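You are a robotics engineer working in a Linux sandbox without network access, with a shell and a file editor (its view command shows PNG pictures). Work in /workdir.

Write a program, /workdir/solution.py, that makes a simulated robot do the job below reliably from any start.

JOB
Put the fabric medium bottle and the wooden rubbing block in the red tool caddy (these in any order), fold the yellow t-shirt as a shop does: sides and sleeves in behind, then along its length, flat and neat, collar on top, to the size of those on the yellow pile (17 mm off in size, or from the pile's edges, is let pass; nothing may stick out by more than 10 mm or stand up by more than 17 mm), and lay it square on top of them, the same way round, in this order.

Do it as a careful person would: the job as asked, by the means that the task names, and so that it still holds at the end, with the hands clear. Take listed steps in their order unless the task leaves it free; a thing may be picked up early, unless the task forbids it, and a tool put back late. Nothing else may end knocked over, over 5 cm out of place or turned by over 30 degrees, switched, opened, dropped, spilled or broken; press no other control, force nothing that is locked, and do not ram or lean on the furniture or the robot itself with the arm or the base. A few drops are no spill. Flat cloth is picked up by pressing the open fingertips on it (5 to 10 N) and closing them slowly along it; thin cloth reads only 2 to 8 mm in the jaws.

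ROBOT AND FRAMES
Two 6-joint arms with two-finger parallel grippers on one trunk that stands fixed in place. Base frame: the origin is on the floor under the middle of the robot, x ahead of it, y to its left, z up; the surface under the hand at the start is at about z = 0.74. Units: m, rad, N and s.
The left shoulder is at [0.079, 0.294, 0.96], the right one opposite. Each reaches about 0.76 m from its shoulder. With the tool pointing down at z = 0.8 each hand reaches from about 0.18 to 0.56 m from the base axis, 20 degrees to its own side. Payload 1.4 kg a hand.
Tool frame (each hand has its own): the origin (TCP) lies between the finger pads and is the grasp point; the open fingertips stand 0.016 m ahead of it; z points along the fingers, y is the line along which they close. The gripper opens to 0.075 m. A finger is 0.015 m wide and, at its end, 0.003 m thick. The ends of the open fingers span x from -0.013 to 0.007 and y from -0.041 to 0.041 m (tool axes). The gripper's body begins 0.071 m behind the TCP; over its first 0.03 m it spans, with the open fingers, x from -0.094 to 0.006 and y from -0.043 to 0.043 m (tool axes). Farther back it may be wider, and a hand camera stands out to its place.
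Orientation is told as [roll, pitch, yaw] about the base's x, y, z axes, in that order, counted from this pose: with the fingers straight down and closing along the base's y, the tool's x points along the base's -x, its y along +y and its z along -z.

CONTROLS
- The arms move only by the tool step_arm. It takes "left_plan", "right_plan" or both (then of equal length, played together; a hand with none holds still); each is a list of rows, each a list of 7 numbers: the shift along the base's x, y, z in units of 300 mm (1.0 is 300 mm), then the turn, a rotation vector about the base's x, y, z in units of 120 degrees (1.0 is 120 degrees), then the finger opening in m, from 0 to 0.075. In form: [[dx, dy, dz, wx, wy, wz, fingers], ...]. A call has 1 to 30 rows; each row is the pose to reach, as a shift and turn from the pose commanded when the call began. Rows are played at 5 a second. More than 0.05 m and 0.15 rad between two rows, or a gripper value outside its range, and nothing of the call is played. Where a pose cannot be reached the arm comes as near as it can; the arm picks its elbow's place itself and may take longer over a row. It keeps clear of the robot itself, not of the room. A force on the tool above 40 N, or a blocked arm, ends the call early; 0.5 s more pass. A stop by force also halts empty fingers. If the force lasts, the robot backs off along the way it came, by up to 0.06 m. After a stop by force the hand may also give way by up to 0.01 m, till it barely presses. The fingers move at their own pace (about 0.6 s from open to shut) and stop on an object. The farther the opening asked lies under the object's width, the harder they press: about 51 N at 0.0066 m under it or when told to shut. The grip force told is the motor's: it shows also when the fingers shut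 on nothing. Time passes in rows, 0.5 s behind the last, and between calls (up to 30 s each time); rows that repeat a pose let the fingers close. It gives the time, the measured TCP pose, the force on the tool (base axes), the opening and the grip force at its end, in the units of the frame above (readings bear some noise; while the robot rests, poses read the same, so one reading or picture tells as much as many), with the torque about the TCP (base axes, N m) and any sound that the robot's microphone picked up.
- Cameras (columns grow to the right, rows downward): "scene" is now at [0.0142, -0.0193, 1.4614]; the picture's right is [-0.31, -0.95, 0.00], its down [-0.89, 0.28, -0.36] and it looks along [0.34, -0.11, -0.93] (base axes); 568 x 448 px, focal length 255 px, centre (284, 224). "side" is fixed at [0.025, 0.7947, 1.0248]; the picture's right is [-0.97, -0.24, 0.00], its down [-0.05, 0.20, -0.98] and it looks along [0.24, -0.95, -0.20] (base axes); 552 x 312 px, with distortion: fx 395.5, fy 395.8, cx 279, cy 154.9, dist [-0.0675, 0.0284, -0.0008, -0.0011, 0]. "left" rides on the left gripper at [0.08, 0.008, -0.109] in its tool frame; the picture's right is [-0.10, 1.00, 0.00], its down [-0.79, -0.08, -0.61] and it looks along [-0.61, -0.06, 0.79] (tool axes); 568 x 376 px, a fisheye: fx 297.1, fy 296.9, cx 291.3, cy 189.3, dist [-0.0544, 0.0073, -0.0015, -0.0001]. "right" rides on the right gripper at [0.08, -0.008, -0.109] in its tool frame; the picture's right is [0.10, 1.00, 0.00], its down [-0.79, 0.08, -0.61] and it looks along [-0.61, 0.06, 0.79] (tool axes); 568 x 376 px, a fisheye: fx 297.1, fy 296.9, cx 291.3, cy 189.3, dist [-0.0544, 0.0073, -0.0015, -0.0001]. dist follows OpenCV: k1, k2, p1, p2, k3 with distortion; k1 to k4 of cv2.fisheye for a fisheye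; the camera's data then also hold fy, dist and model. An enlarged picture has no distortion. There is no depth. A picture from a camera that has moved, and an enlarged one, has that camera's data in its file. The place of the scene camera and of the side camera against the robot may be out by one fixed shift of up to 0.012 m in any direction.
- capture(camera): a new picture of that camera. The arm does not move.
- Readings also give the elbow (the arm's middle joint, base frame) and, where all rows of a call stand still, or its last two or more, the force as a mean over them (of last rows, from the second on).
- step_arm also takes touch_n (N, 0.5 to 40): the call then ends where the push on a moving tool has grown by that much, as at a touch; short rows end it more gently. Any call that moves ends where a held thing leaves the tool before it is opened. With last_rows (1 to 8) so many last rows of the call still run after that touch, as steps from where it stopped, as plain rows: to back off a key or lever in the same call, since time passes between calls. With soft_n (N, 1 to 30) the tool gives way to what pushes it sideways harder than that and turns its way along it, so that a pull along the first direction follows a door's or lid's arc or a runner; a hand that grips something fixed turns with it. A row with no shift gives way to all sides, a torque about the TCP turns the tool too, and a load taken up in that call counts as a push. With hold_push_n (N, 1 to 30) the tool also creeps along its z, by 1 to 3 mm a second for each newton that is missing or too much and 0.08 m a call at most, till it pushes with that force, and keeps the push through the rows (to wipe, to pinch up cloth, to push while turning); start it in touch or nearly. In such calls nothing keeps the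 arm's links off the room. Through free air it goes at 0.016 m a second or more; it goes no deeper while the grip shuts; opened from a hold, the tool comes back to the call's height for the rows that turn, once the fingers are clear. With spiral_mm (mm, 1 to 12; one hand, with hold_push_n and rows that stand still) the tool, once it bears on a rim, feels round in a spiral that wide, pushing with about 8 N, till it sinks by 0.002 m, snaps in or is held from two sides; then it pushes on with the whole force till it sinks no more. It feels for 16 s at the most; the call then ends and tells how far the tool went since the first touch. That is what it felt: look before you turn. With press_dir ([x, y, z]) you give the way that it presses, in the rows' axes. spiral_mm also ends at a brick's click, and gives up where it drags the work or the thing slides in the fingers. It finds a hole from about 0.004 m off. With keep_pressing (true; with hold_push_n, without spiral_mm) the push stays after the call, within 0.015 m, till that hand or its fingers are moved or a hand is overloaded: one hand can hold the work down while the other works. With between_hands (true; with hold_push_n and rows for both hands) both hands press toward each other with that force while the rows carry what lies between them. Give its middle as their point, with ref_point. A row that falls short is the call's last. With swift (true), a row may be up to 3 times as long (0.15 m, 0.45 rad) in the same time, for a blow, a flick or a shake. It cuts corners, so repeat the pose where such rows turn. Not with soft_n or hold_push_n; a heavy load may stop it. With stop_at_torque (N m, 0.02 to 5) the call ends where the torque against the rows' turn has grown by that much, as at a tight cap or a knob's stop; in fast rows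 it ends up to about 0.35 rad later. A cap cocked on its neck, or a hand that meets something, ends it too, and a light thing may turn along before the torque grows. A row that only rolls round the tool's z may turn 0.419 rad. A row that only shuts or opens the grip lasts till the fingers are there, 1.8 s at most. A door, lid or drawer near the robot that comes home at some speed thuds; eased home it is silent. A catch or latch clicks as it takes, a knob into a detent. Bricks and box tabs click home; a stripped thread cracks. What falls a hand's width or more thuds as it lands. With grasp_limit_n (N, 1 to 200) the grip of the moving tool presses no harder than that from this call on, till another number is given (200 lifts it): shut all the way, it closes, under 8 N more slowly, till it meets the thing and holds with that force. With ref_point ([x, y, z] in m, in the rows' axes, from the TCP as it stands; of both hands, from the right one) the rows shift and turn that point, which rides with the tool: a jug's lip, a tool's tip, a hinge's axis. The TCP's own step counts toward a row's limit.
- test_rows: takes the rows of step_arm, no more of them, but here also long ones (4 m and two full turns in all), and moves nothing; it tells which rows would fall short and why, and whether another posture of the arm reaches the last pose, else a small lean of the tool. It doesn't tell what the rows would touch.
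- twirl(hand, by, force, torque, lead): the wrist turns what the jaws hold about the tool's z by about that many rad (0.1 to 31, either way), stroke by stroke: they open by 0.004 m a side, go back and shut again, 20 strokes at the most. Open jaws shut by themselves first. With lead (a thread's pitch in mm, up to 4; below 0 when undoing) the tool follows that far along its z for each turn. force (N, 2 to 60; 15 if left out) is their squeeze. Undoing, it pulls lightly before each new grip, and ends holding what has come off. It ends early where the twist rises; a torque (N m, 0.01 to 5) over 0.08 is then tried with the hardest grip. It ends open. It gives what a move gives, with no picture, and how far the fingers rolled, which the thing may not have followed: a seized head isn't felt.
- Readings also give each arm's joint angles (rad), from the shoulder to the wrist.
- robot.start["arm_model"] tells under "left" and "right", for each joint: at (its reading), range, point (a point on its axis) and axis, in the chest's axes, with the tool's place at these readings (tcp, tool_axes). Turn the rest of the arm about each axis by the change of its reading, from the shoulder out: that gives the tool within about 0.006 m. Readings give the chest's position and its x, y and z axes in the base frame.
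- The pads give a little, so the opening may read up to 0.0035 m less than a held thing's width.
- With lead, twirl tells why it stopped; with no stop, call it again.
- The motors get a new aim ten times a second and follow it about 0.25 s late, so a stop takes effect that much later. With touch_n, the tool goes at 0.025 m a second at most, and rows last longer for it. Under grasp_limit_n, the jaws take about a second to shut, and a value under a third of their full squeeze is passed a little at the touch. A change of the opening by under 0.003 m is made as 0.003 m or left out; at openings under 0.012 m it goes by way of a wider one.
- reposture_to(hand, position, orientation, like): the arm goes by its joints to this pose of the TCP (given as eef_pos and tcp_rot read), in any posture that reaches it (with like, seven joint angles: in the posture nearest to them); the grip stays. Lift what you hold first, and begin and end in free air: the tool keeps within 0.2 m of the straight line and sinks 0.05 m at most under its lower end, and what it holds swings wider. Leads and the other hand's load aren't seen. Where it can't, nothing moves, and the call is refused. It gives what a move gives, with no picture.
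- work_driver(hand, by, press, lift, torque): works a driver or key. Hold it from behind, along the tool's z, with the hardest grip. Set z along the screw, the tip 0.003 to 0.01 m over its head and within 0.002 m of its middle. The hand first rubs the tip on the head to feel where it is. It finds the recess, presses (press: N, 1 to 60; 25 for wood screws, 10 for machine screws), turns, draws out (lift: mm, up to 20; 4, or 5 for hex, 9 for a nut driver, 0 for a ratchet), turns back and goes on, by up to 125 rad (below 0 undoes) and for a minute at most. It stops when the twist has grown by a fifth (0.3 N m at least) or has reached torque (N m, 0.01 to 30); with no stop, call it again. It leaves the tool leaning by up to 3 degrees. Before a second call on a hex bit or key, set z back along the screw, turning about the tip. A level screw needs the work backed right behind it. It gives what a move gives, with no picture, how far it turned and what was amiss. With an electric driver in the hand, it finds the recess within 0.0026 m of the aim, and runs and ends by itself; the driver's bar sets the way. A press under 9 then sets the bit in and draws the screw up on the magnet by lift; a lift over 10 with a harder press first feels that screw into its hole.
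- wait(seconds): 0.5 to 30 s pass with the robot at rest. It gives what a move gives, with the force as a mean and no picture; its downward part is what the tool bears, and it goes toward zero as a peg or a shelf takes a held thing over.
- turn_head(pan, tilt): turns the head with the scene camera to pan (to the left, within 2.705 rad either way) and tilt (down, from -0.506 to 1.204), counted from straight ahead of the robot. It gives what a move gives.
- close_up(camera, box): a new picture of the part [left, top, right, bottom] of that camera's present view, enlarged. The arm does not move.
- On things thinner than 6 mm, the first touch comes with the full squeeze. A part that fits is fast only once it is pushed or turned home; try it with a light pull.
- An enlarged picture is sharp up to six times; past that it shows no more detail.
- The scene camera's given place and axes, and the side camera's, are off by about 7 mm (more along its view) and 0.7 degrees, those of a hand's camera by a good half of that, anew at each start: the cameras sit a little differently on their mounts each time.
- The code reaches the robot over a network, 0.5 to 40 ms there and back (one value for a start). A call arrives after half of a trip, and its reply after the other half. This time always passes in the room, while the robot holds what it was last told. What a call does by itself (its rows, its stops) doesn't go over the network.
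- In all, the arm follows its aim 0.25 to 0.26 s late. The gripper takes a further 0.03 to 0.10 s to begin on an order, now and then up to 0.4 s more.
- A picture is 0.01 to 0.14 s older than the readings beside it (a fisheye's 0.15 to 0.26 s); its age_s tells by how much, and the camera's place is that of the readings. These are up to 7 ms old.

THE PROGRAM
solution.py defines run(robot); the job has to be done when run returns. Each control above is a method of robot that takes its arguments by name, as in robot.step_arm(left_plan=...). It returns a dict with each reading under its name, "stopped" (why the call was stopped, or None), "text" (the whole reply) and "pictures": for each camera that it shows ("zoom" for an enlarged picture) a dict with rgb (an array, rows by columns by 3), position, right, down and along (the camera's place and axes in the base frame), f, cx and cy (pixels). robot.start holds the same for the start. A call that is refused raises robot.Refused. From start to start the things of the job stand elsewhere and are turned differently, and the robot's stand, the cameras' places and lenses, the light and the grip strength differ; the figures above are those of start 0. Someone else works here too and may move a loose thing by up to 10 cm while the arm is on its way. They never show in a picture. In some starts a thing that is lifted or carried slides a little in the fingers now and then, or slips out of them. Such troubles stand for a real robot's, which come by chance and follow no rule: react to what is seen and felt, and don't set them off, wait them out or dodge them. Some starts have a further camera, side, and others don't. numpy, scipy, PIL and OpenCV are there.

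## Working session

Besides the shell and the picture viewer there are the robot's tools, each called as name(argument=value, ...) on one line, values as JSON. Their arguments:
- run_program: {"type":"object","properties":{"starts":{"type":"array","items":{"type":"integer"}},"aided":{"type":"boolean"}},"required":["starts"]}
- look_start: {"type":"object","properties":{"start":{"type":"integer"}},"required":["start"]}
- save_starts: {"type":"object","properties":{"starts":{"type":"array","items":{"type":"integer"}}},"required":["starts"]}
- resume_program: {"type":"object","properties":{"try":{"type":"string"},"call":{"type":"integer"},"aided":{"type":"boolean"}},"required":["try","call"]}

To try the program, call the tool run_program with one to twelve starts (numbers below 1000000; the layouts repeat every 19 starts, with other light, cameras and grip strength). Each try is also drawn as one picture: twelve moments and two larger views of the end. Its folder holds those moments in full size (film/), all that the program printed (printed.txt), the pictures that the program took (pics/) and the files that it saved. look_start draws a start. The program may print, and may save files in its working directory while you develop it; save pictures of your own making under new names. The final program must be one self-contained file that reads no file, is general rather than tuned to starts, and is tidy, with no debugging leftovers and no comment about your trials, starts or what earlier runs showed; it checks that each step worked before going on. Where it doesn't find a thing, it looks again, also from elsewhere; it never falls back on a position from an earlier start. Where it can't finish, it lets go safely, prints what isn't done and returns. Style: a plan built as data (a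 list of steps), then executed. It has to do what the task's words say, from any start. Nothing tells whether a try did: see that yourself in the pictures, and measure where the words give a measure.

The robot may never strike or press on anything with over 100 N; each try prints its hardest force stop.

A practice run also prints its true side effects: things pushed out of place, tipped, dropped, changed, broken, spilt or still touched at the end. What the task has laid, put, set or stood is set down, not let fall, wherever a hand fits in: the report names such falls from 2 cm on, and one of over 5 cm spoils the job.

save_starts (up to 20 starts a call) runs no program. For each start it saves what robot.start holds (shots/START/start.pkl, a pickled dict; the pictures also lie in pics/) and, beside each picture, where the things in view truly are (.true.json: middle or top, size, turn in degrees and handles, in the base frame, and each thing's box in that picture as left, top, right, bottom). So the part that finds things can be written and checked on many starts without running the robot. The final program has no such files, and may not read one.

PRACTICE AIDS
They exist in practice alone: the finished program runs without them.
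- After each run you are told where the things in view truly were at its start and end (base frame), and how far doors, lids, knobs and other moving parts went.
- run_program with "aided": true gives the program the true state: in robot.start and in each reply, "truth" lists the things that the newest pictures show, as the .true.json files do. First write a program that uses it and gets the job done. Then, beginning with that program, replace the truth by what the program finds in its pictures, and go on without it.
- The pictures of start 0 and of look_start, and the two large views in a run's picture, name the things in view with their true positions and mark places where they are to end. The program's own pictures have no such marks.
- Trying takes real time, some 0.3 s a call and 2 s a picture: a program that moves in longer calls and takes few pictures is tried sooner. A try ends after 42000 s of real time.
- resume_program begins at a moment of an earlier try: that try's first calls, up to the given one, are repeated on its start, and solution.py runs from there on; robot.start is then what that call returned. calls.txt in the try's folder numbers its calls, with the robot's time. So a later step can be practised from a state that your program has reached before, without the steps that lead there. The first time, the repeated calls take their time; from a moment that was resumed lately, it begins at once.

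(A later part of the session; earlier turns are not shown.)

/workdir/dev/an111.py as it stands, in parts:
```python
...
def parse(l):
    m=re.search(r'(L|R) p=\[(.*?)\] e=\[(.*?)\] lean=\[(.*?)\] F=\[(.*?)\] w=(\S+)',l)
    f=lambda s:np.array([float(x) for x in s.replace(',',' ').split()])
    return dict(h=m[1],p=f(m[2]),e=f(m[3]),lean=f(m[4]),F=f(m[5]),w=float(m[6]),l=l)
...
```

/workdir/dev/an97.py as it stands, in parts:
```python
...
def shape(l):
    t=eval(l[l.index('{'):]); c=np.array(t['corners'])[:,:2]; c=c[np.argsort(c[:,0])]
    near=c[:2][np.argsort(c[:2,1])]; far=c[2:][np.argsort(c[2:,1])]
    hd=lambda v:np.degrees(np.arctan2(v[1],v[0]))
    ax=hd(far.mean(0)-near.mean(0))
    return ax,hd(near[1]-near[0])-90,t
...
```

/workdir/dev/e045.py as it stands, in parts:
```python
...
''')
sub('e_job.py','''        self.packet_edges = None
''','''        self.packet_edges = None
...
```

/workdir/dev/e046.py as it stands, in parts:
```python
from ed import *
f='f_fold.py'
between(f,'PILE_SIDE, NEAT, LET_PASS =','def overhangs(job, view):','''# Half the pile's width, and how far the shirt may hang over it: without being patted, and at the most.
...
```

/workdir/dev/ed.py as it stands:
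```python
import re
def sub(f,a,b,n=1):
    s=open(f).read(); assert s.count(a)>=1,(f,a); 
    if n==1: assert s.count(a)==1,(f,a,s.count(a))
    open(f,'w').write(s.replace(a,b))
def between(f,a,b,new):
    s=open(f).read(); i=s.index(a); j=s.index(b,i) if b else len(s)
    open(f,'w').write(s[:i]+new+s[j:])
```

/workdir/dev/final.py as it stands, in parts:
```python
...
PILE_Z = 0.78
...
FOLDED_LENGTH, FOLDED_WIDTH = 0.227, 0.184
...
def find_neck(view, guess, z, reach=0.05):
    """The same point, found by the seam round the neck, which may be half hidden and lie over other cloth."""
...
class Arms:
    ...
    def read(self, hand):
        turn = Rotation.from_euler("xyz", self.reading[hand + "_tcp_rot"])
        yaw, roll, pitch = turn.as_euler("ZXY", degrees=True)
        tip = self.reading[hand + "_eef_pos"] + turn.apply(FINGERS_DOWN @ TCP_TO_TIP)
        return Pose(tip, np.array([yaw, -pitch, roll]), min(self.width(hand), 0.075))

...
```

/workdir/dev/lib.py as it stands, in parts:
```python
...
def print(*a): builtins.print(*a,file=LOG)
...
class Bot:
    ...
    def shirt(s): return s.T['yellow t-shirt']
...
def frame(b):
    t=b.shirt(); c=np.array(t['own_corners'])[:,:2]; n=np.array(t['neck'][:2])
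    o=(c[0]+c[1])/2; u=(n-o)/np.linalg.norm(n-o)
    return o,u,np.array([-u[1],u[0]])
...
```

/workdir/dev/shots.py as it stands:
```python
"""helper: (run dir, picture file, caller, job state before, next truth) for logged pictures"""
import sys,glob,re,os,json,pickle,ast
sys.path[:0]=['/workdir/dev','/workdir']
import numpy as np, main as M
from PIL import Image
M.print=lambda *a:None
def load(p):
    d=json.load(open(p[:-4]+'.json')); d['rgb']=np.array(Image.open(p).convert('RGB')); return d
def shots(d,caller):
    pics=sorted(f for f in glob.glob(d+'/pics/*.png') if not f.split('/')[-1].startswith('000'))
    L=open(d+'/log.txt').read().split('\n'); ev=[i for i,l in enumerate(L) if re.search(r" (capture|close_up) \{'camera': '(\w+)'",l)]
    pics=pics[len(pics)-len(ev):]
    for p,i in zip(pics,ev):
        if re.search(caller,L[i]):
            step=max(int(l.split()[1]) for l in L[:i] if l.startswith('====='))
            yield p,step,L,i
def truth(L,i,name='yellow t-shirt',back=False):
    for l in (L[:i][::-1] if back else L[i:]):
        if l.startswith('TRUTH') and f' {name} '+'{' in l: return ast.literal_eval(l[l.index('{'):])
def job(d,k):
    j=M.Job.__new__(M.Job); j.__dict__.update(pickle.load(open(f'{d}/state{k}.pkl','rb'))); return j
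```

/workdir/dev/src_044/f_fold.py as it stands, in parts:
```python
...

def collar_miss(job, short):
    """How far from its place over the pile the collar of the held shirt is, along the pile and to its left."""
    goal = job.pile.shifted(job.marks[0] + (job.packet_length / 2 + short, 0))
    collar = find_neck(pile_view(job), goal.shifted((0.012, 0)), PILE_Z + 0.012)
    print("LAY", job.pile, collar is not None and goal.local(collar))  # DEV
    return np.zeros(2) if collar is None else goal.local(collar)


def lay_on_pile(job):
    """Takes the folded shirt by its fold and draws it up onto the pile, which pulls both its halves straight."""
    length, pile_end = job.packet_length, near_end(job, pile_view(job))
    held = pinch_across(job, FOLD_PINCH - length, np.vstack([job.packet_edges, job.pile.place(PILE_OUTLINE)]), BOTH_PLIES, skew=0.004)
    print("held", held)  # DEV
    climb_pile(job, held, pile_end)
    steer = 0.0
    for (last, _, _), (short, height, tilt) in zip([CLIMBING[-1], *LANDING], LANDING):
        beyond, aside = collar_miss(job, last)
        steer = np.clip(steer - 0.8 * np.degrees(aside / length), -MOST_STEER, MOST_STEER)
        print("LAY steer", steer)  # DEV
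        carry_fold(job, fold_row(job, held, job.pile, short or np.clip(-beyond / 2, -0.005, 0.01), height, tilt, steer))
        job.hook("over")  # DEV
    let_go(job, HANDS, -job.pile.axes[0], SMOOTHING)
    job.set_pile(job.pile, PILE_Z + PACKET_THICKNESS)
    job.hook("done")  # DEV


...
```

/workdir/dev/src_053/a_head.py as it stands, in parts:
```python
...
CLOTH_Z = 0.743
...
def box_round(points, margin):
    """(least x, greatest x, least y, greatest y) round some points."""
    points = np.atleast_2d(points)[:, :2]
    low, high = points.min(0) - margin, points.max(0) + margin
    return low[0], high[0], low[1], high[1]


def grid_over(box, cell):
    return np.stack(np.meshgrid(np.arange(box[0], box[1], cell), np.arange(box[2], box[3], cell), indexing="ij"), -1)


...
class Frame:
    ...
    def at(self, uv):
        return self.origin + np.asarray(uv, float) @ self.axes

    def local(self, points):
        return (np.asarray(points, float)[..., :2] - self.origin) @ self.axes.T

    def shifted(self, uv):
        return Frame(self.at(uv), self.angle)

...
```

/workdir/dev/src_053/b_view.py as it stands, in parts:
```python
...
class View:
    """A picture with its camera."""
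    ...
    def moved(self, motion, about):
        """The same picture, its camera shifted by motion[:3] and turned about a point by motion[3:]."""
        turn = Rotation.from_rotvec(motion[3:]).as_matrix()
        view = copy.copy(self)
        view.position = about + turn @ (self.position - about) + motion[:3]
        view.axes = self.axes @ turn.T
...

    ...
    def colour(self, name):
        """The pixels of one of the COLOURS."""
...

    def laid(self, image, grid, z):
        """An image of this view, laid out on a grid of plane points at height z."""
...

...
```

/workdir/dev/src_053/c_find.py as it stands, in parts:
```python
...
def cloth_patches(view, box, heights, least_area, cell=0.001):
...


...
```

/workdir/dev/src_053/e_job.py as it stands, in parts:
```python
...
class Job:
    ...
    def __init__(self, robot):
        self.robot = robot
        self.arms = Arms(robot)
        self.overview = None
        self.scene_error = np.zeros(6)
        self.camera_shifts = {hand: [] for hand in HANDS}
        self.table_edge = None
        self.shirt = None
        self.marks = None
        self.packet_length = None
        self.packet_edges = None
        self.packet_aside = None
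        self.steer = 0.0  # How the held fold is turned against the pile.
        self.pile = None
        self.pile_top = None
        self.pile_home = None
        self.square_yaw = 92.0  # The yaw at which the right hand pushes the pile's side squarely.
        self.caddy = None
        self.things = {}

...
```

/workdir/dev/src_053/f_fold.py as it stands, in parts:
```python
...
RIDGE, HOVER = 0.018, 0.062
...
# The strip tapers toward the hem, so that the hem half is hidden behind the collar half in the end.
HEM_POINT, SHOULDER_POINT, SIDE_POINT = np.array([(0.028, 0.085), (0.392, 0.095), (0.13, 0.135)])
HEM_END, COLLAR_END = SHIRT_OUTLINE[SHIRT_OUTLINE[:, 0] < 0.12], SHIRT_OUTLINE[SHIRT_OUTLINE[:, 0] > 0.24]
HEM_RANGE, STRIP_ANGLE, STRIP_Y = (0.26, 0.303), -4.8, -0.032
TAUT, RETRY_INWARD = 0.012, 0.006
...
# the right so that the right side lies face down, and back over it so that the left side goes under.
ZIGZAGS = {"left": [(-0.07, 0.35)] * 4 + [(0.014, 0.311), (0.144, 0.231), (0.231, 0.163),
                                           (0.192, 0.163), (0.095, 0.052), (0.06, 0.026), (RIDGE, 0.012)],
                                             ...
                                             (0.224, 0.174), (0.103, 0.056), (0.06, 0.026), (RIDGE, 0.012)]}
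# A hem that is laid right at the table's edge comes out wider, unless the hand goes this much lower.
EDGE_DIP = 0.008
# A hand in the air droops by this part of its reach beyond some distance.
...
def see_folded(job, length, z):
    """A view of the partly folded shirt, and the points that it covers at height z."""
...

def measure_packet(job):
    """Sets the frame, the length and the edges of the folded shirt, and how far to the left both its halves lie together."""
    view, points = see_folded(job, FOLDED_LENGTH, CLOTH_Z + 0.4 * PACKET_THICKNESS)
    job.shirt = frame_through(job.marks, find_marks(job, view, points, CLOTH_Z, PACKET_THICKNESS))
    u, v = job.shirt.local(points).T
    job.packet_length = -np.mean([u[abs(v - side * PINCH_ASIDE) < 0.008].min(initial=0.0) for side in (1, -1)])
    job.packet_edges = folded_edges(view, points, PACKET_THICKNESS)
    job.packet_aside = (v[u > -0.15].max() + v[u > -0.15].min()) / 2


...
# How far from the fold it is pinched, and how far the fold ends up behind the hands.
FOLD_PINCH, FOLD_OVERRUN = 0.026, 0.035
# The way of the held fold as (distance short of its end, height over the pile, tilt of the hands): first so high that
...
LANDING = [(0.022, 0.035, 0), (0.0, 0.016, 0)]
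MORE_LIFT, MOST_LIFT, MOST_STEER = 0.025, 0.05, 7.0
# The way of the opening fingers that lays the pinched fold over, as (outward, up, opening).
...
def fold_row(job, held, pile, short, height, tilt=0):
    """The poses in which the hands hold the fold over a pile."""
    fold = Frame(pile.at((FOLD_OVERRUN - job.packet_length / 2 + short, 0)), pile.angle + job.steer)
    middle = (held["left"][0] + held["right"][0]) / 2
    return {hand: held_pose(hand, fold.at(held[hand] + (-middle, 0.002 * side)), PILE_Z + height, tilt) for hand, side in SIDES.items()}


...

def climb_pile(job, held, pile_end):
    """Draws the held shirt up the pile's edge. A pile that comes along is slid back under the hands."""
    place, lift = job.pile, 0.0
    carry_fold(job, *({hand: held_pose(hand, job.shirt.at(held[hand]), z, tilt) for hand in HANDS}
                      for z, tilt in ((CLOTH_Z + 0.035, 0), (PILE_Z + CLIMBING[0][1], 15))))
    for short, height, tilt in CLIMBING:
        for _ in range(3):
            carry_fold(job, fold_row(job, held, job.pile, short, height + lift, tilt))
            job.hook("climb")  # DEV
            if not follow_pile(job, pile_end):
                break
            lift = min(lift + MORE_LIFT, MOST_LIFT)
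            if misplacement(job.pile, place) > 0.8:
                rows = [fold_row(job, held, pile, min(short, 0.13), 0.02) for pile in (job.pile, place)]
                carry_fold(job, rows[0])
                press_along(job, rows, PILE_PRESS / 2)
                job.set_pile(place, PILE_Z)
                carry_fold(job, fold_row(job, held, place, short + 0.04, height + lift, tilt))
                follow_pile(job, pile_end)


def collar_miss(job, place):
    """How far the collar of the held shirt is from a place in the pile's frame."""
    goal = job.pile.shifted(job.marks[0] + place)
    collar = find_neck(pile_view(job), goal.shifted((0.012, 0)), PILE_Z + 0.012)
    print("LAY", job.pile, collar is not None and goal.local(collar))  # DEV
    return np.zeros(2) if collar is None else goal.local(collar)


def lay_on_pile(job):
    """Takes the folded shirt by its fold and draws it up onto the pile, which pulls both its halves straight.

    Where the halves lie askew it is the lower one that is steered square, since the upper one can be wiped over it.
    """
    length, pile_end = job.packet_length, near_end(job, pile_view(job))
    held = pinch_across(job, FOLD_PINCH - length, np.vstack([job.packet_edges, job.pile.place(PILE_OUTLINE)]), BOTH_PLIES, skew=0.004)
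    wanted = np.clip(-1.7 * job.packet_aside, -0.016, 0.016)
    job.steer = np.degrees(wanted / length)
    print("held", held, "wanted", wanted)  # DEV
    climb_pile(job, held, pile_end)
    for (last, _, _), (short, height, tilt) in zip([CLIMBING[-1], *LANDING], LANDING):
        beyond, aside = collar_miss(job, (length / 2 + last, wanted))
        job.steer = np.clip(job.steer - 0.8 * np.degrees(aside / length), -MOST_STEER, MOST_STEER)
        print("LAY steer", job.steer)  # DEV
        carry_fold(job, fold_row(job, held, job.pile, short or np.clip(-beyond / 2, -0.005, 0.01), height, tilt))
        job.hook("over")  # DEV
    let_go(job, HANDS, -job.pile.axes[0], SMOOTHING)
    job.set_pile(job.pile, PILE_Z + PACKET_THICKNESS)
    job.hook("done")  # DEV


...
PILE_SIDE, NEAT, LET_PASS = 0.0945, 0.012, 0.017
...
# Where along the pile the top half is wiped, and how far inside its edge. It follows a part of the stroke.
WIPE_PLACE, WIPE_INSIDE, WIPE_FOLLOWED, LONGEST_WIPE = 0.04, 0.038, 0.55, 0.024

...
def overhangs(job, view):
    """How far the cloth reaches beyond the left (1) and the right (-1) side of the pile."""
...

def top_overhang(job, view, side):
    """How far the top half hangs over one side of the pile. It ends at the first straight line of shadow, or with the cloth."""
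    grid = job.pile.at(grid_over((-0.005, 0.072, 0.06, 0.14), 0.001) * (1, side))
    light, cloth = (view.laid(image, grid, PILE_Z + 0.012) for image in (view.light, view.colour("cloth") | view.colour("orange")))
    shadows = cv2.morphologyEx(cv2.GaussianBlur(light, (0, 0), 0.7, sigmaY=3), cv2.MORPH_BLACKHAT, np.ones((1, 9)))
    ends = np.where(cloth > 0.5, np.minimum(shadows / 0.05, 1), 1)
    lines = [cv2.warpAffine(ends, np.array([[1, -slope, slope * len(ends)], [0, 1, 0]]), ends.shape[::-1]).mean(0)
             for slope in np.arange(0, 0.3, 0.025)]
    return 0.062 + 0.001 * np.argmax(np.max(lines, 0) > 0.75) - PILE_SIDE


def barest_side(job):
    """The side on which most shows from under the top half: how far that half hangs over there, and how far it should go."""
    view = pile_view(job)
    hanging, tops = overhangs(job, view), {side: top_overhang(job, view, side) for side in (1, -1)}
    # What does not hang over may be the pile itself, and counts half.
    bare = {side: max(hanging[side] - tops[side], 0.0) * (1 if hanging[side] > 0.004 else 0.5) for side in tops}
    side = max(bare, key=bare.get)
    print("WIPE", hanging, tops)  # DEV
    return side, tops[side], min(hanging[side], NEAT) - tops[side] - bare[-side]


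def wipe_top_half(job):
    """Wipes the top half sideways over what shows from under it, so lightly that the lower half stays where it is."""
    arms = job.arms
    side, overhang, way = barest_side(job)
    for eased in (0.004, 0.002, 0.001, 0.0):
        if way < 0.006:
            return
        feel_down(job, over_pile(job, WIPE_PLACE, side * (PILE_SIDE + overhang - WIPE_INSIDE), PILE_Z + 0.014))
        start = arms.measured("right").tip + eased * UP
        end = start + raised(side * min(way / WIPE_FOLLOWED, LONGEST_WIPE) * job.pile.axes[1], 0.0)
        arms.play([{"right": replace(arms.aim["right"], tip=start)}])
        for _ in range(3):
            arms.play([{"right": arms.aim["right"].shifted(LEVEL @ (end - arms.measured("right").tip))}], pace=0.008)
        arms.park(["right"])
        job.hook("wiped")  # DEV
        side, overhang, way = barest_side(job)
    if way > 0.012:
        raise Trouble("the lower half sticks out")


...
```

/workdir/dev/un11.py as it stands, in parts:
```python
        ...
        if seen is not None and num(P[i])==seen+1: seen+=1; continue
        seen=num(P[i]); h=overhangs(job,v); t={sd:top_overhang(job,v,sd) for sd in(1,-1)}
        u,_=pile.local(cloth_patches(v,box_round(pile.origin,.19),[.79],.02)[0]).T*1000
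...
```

View /workdir/dev/t.png

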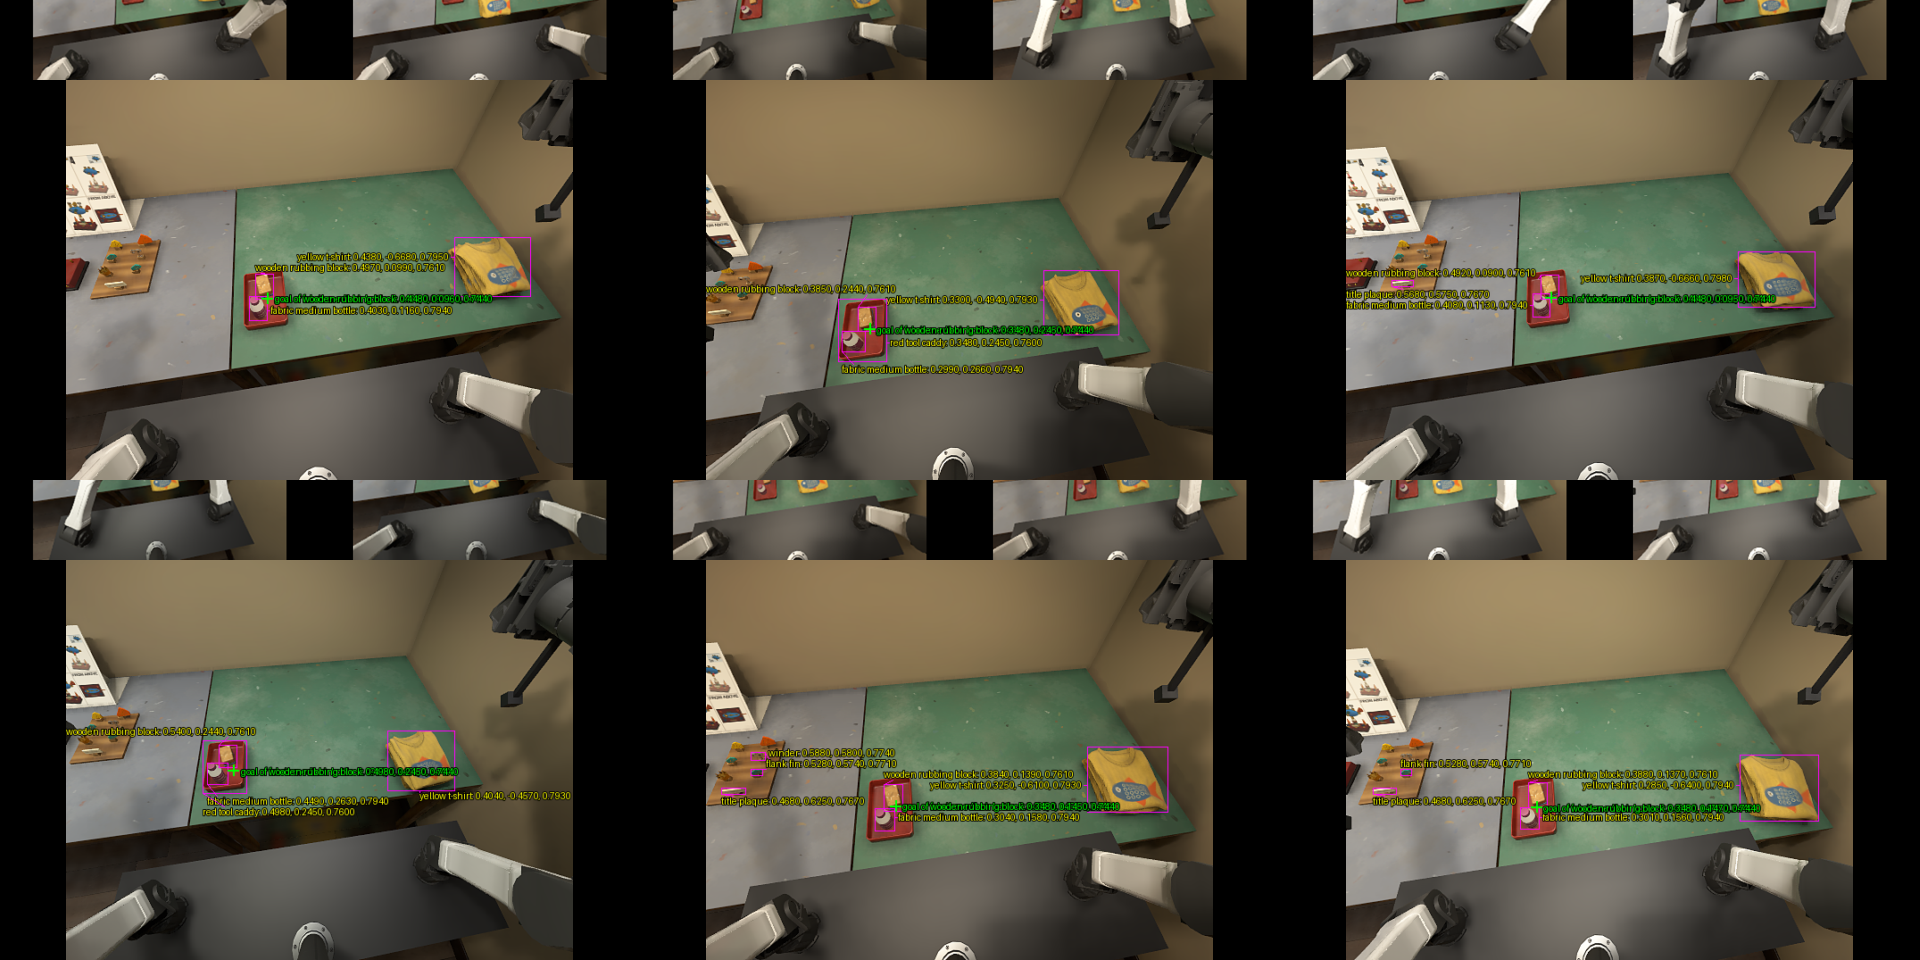

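```bash
cd /workdir/dev; python3 un6.py 044:134,138,139,140,141,143 043:109,114,116,118,126 053:144,145,149,151,154,156 >/dev/null; cat > un12.py <<'EOF'
from un5 import *
import pickle
def top_edge(view, frame, side, z):
    grid = frame.at(grid_over((-0.005, 0.072, 0.05, 0.14), 0.001) * (1, side))
    light, cloth = (view.laid(image, grid, z) for image in (view.light, view.colour("cloth") | view.colour("orange")))
    shadows = cv2.morphologyEx(cv2.GaussianBlur(light, (0, 0), 0.7, sigmaY=3), cv2.MORPH_BLACKHAT, np.ones((1, 9)))
    ends, half = np.where(cloth > 0.5, np.minimum(shadows / 0.05, 1), 1), len(grid) / 2
    slopes = np.arange(-0.3, 0.31, 0.025)
    lines = np.array([cv2.warpAffine(ends, np.array([[1, -slope, slope * half], [0, 1, 0]]), ends.shape[::-1]).mean(0) for slope in slopes])
    first = np.argmax(lines.max(0) > 0.75)
    return 0.051 + 0.001 * (first + half * max(slopes[lines[:, first].argmax()], 0))
cells=[]
for c in pickle.load(open('un6.pkl','rb')):
  s=c['s']
  for (p,f),z in (((c['tab'][0],c['tab'][1].shifted((-.105,0))),CLOTH_Z+.012),((c['laid'][0],c['pile']),.792)):
    v=View(load(p)); v=v.moved(c['err'],v.position); rgb=load(p)['rgb']; cell=.0009
    u,w=f.local(cloth_patches(v,box_round(f.origin,.17),[z-.002],.02)[0]).T; k=(u>-.04)&(u<.11); al={sd:np.max(sd*w[k]) for sd in(1,-1)}
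    t={sd:top_edge(v,f,sd,z) for sd in (1,-1)}; s+=f"  top {[round(x*1000) for x in t.values()]} bare {[round((al[sd]-t[sd])*1000) for sd in t]}"
    grid=f.at(grid_over((-.05,.12,-.135,.135),cell)); im=np.dstack([v.laid(rgb[...,j],grid,z) for j in range(3)]).astype(np.uint8)
    for sd in t: im[110:135,int((sd*t[sd]+.135)/cell)%300]=(255,0,0)
    im=np.ascontiguousarray(im[::-1,::-1]); cv2.putText(im,c['s'],(4,16),0,.5,(255,255,255),1); cells.append(im)
  print(s)
cells+=[cells[0]*0]*(-len(cells)%6)
Image.fromarray(np.vstack([np.hstack(cells[k:k+6]) for k in range(0,len(cells),6)])).save('/workdir/dev/t.png')
EOF
python3 un12.py; cat > ../solution.py <<'EOF'
import sys; sys.path.insert(0,'/workdir/dev')
import ed
def run(robot): pass
EOF
```

```text
134  top [94, 87] bare [-1, 18]  top [96, 93] bare [-2, 15]
138  top [96, 91] bare [-4, 5]  top [101, 96] bare [-3, -1]
139  top [93, 91] bare [-2, 15]  top [93, 102] bare [0, 12]
140  top [93, 82] bare [4, 0]  top [86, 92] bare [20, -1]
141  top [97, 92] bare [-4, 0]  top [87, 112] bare [5, -4]
143  top [88, 88] bare [6, 23]  top [83, 99] bare [18, 13]
109  top [91, 94] bare [-3, 6]  top [100, 109] bare [-6, -2]
114  top [88, 87] bare [-2, 1]  top [94, 95] bare [-1, 0]
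116  top [102, 83] bare [-5, 0]  top [110, 87] bare [-4, -1]
118  top [87, 90] bare [3, 0]  top [104, 91] bare [0, 0]
126  top [98, 91] bare [-3, 1]  top [103, 112] bare [-8, -1]
144  top [96, 86] bare [1, 0]  top [90, 102] bare [11, -4]
145  top [92, 95] bare [-1, -1]  top [107, 107] bare [-11, 0]
149  top [83, 88] bare [10, 3]  top [79, 104] bare [18, -2]
151  top [87, 88] bare [20, -1]  top [73, 112] bare [35, -3]
154  top [92, 94] bare [-2, 11]  top [118, 84] bare [-6, 23]
156  top [98, 87] bare [1, 1]  top [92, 99] bare [14, 0]
```

View /workdir/dev/t.png

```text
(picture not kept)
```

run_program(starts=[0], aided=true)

```text
start 0: the program ran to its end; ended at 0 s after 0 calls; force stops 0; side effects: none; picture: runs/054_start0/film.png
truly, at the start (base frame, m): fabric medium bottle middle [0.211, 0.114, 0.79], turned -95.0 degrees; tool caddy top [0.348, 0.245, 0.744], turned -90.0 degrees; wooden rubbing block middle [0.313, 0.108, 0.757], turned -74.0 degrees; yellow t-shirt middle [0.424, -0.14, 0.742], its own corners (two of the hem, then the upper outer ends) [[0.193, 0.027, 0.742], [0.193, -0.306, 0.742], [0.539, -0.392, 0.743], [0.539, 0.112, 0.743]], the middle of its top edge [0.627, -0.14, 0.742], 100% lying open; red tool caddy middle [0.348, 0.245, 0.76], turned -90.0 degrees
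truly, at the end (base frame, m): fabric medium bottle middle [0.211, 0.114, 0.79], turned -95.0 degrees; tool caddy top [0.348, 0.245, 0.744], turned -90.0 degrees; wooden rubbing block middle [0.313, 0.108, 0.757], turned -74.0 degrees; yellow t-shirt middle [0.424, -0.14, 0.742], its own corners (two of the hem, then the upper outer ends) [[0.193, 0.027, 0.742], [0.193, -0.306, 0.742], [0.539, -0.392, 0.743], [0.539, 0.112, 0.743]], the middle of its top edge [0.627, -0.14, 0.742], 100% lying open; red tool caddy middle [0.348, 0.245, 0.76], turned -90.0 degrees
```

```bash
cd /workdir; cp dev/sol053_final.py solution.py
```

```text
(no output)
```

```bash
cd /workdir; cat > dev/e047.py <<'EOF'
from ed import *
f='f_fold.py'
sub(f,'(0.028, 0.085)','(0.028, 0.0835)')
sub(f,'(0.26, 0.303), -4.8, -0.032','(0.26, 0.303), -4.2, -0.035')
between(f,'ZIGZAGS = {','# A hem that is laid right','''ZIGZAGS = {"left": [(-0.083, 0.35)] * 4 + [(-0.002, 0.311), (0.128, 0.231), (0.224, 0.156),
                                            (0.185, 0.156), (0.091, 0.05), (0.058, 0.025), (RIDGE, 0.012)],
           "right": [(-0.053, 0.356)] * 4 + [(0.032, 0.317), (0.165, 0.237), (0.262, 0.173),
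                                             (0.223, 0.173), (0.102, 0.056), (0.06, 0.026), (RIDGE, 0.012)]}
''')
sub(f,'EDGE_DIP = 0.008','EDGE_DIP = 0.003')
between(f,'def measure_packet(job):','    view, points = see_folded(job, FOLDED_LENGTH','''def top_edge(view, middle, side, z):
    """How far to one side of a frame in its middle the folded shirt's top half reaches near the shoulder.

    It ends at the first straight line of shadow, or with the cloth.
    """
    grid = middle.at(grid_over((-0.005, 0.072, 0.05, 0.14), 0.001) * (1, side))
    light, cloth = (view.laid(image, grid, z) for image in (view.light, view.colour("cloth") | view.colour("orange")))
    shadows = cv2.morphologyEx(cv2.GaussianBlur(light, (0, 0), 0.7, sigmaY=3), cv2.MORPH_BLACKHAT, np.ones((1, 9)))
    ends, half, slopes = np.where(cloth > 0.5, np.minimum(shadows / 0.05, 1), 1), len(grid) / 2, np.linspace(-0.3, 0.3, 25)
    lines = np.array([cv2.warpAffine(ends, np.array([[1, -slope, slope * half], [0, 1, 0]]), ends.shape[::-1]).mean(0)
                      for slope in slopes])
    first = np.argmax(lines.max(0) > 0.75)
    return 0.051 + 0.001 * (first + half * max(slopes[lines[:, first].argmax()], 0))


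def measure_packet(job):
    """Sets the frame, the length and the edges of the folded shirt, and how far its lower half shows on the left."""
''')
sub(f,'''    job.packet_aside = (v[u > -0.15].max() + v[u > -0.15].min()) / 2
''','''    middle = job.shirt.shifted((-0.105, 0))
    job.packet_skew = sum(side * max(np.max(side * v[u > -0.15]) - top_edge(view, middle, side, CLOTH_Z + 0.012), 0.0)
                          for side in (1, -1))
''')
sub('e_job.py','''        self.packet_aside = None
        self.steer = 0.0  # How the held fold is turned against the pile.
''','''        self.packet_skew = None
        self.fold_aside, self.steer = 0.0, 0.0  # How far the held fold is shifted and turned against the pile.
''')
sub(f,'FOLD_PINCH, FOLD_OVERRUN = 0.026, 0.035','FOLD_PINCH, FOLD_OVERRUN = 0.026, 0.033')
sub(f,'0.025, 0.05, 7.0','0.025, 0.05, 5.0')
sub(f,'job.packet_length / 2 + short, 0)), pile.angle + job.steer)','job.packet_length / 2 + short, job.fold_aside)), pile.angle + job.steer)')
between(f,'def collar_miss(job, place):','    collar = find_neck(pile_view','''def collar_miss(job, short):
    """How far from its place over the pile the collar of the held shirt is, along the pile and to its left."""
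    goal = job.pile.shifted(job.marks[0] + (job.packet_length / 2 + short, 0))
''')
sub(f,'''    Where the halves lie askew it is the lower one that is steered square, since the upper one can be wiped over it.
''','''    The lower half follows the place of the hands, the top half also their turn; that makes up for halves that lie askew.
''')
between(f,'    wanted = np.clip(-1.7','    climb_pile(job, held, pile_end)','''    job.fold_aside = np.clip(-0.6 * (job.packet_skew + 0.003), -0.012, 0.012)
    job.steer = -0.7 * np.degrees(job.fold_aside / length)
    print("held", held, "aside", job.fold_aside)  # DEV
''')
sub(f,'collar_miss(job, (length / 2 + last, wanted))','collar_miss(job, last)')
sub(f,'job.steer - 0.8 * np.degrees','job.steer - 0.7 * np.degrees')
between(f,'def top_overhang(','def barest_side(','')
sub(f,'''    hanging, tops = overhangs(job, view), {side: top_overhang(job, view, side) for side in (1, -1)}
''','''    hanging, tops = overhangs(job, view), {side: top_edge(view, job.pile, side, PILE_Z + 0.012) - PILE_SIDE for side in (1, -1)}
''')
sub(f,'0.04, 0.038, 0.55, 0.024','0.04, 0.027, 0.5, 0.024')
sub(f,'for eased in (0.004, 0.002, 0.001, 0.0):\n        if way < 0.006:','for eased in (0.001, -0.001, -0.002):\n        if way < 0.007:')
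EOF
cd src && PYTHONPATH=/workdir/dev python3 ../dev/e047.py && cd .. && sh dev/build.sh && cp dev/final.py solution.py && cp dev/final.py dev/sol055_final.py && cp -r src dev/src_055 && python3 -c "
import ast,sys,builtins
src=open('solution.py').read(); t=ast.parse(src)
import importlib.util as u; sp=u.spec_from_file_location('s','solution.py'); m=u.module_from_spec(sp); sys.modules['s']=m; sp.loader.exec_module(m)
names={n.id for n in ast.walk(t) if isinstance(n,ast.Name) and isinstance(n.ctx,ast.Load)}
stores={n.id for n in ast.walk(t) if isinstance(n,ast.Name) and not isinstance(n.ctx,ast.Load)}|{a.arg for a in ast.walk(t) if isinstance(a,ast.arg)}|{n.name for n in ast.walk(t) if isinstance(n,(ast.FunctionDef,ast.ExceptHandler))}
print('undefined',names-stores-set(dir(m))-set(dir(builtins))); print('unused',[n for n in dir(m) if n not in names and not n.startswith('__')])"; grep -n "packet_aside\|wanted" solution.py | head; sed -n '/^def fold_row/,/^# -----.*sides/p' solution.py | grep -n "steer\|aside"; cd dev; cat > un13.py <<'EOF'
from un5 import *
import pickle
for c in pickle.load(open('un6.pkl','rb')):
    W=lambda p:(lambda v:v.moved(c['err'],v.position))(View(load(p)))
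    v=W(c['tab'][0]); job=types.SimpleNamespace(shirt=c['tab'][1],marks=c['marks'],look=lambda b:v); measure_packet(job)
    v=W(c['laid'][0]); job.pile=c['pile']
    print(c['s'],round(job.packet_skew*1000),np.round(barest_side(job),3),end=' | ')
EOF
python3 un13.py; sed -i 's/top_overhang(job,v,sd)/top_edge(v,pile,sd,.792)-PILE_SIDE/' un11.py
```

```text
undefined set()
unused ['run']
637:        wanted = filled(self.aim, [dict(zip(ways, leg)) for leg in zip(*ways.values())], pace)
639:            rows = [self.leaning(row, margin) for row in wanted]
645:            gaps = [sum(np.linalg.norm(row[hand].tip - self.aim[hand].tip) for hand in row) for row in wanted]
646:            wanted = wanted[np.argmin(gaps):]
3:    fold = Frame(pile.at((FOLD_OVERRUN - job.packet_length / 2 + short, job.fold_aside)), pile.angle + job.steer)
46:    job.fold_aside = np.clip(-0.6 * (job.packet_skew + 0.003), -0.012, 0.012)
47:    job.steer = -0.7 * np.degrees(job.fold_aside / length)
50:        beyond, aside = collar_miss(job, last)
51:        job.steer = np.clip(job.steer - 0.7 * np.degrees(aside / length), -MOST_STEER, MOST_STEER)
134 -19 [-1.    -0.002  0.014] | 138 -4 [ 1.     0.006 -0.003] | 139 -14 [-1.     0.007  0.005] | 140 4 [ 1.    -0.009  0.02 ] | 141 -1 [ 1.    -0.008  0.005] | 143 -17 [ 1.    -0.012  0.005] | 109 -7 [ 1.     0.005 -0.006] | 114 -1 [-1.  0.  0.] | 116 0 [ 1.     0.015 -0.004] | 118 2 [ 1.     0.009 -0.   ] | 126 -1 [ 1.     0.008 -0.008] | 144 1 [ 1.    -0.005  0.011] | 145 0 [-1.     0.012 -0.   ] | 149 8 [ 1.    -0.016  0.018] | 151 20 [ 1.    -0.022  0.034] | 154 -9 [-1.    -0.011  0.023] | 156 3 [ 1.    -0.003  0.014] | 
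```

```bash
cd /workdir; cmp solution.py dev/sol055_final.py && echo same; wc -l solution.py; ls runs | tail -8
```

```text
same
1778 solution.py
052_start0
053_start144
053_start145
053_start149
053_start151
053_start154
053_start156
054_start0
```

```bash
cd /workdir; ls -la --time-style=full-iso runs/054_start0 runs/053_start145 | head -50; cat runs/054_start0/printed.txt | head; head -5 runs/054_start0/calls.txt; tail -3 runs/053_start145/calls.txt; nproc; uptime
```

```text
runs/053_start145:
total 1192
drwxr-xr-x   4 agent agent    4096 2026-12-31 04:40:32.549622862 +0000 .
drwxr-xr-x 216 agent agent   12288 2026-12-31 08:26:11.486089473 +0000 ..
-rw-r--r--   1 agent agent    6315 1970-01-01 00:00:00.000000000 +0000 calls.txt
drwxr-xr-x   2 agent agent    4096 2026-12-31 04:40:32.417622857 +0000 film
-rw-r--r--   1 agent agent 1085827 1970-01-01 00:00:00.000000000 +0000 film.png
drwxr-xr-x   2 agent agent    4096 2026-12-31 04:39:32.682759109 +0000 pics
-rw-r--r--   1 agent agent       6 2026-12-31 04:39:32.777620802 +0000 printed.txt
-rw-r--r--   1 agent agent   91484 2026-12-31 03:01:23.837198225 +0000 solution.py

runs/054_start0:
total 792
drwxr-xr-x   4 agent agent   4096 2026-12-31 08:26:37.394090365 +0000 .
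drwxr-xr-x 216 agent agent  12288 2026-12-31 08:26:11.486089473 +0000 ..
drwxr-xr-x   2 agent agent   4096 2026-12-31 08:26:37.378090365 +0000 film
-rw-r--r--   1 agent agent 778805 1970-01-01 00:00:00.000000000 +0000 film.png
drwxr-xr-x   2 agent agent   4096 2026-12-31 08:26:12.977232786 +0000 pics
-rw-r--r--   1 agent agent      0 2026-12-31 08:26:12.709392861 +0000 printed.txt
-rw-r--r--   1 agent agent     77 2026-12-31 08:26:11.494576355 +0000 solution.py
303 371.2 s step_arm
304 372.0 s reposture_to
305 372.0 s close_up
2
 11:01:27 up 2 days,  3:17,  0 users,  load average: 0.05, 0.02, 0.00head: cannot open 'runs/054_start0/calls.txt' for reading: No such file or directory
```

look_start(start=0)

```text
clock: 0.0
left_eef_pos: [0.3415, 0.2016, 0.976]
left_tcp_rot: [0.003, -0.01, -0.01]
left_wrist_force: [0.1, 0.5, -0.4]
left_moment: [0.03, 0.01, 0.0]
left_width: 0.0751
left_gripper_force: 0.0
left_joint angles: [0.298, 0.251, 0.0, 1.557, 1.325, 1.576, 0.288]
left_elbow: [0.142, 0.2749, 1.2161]
right_eef_pos: [0.2718, -0.0348, 0.9746]
right_tcp_rot: [0.003, -0.005, 0.009]
right_wrist_force: [-0.8, -0.3, -1.0]
right_moment: [0.0, 0.0, 0.0]
right_width: 0.0751
right_gripper_force: 0.1
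right_joint angles: [0.805, 0.37, 0.0, 1.407, 1.36, 1.573, 0.796]
right_elbow: [0.14, -0.217, 1.206]
chest position: [-0.0, 0.0001, 0.9601]
chest axes: [[1.0, 0.0, 0.0], [0.0, 1.0, 0.0], [0.0, 0.0, 1.0]]
head pan, tilt: [-0.311, 1.201]
pictures: runs/055_start0/pics/000_scene.png, runs/055_start0/pics/000_right.png, runs/055_start0/pics/000_left.png, runs/055_start0/pics/000_side.png
```

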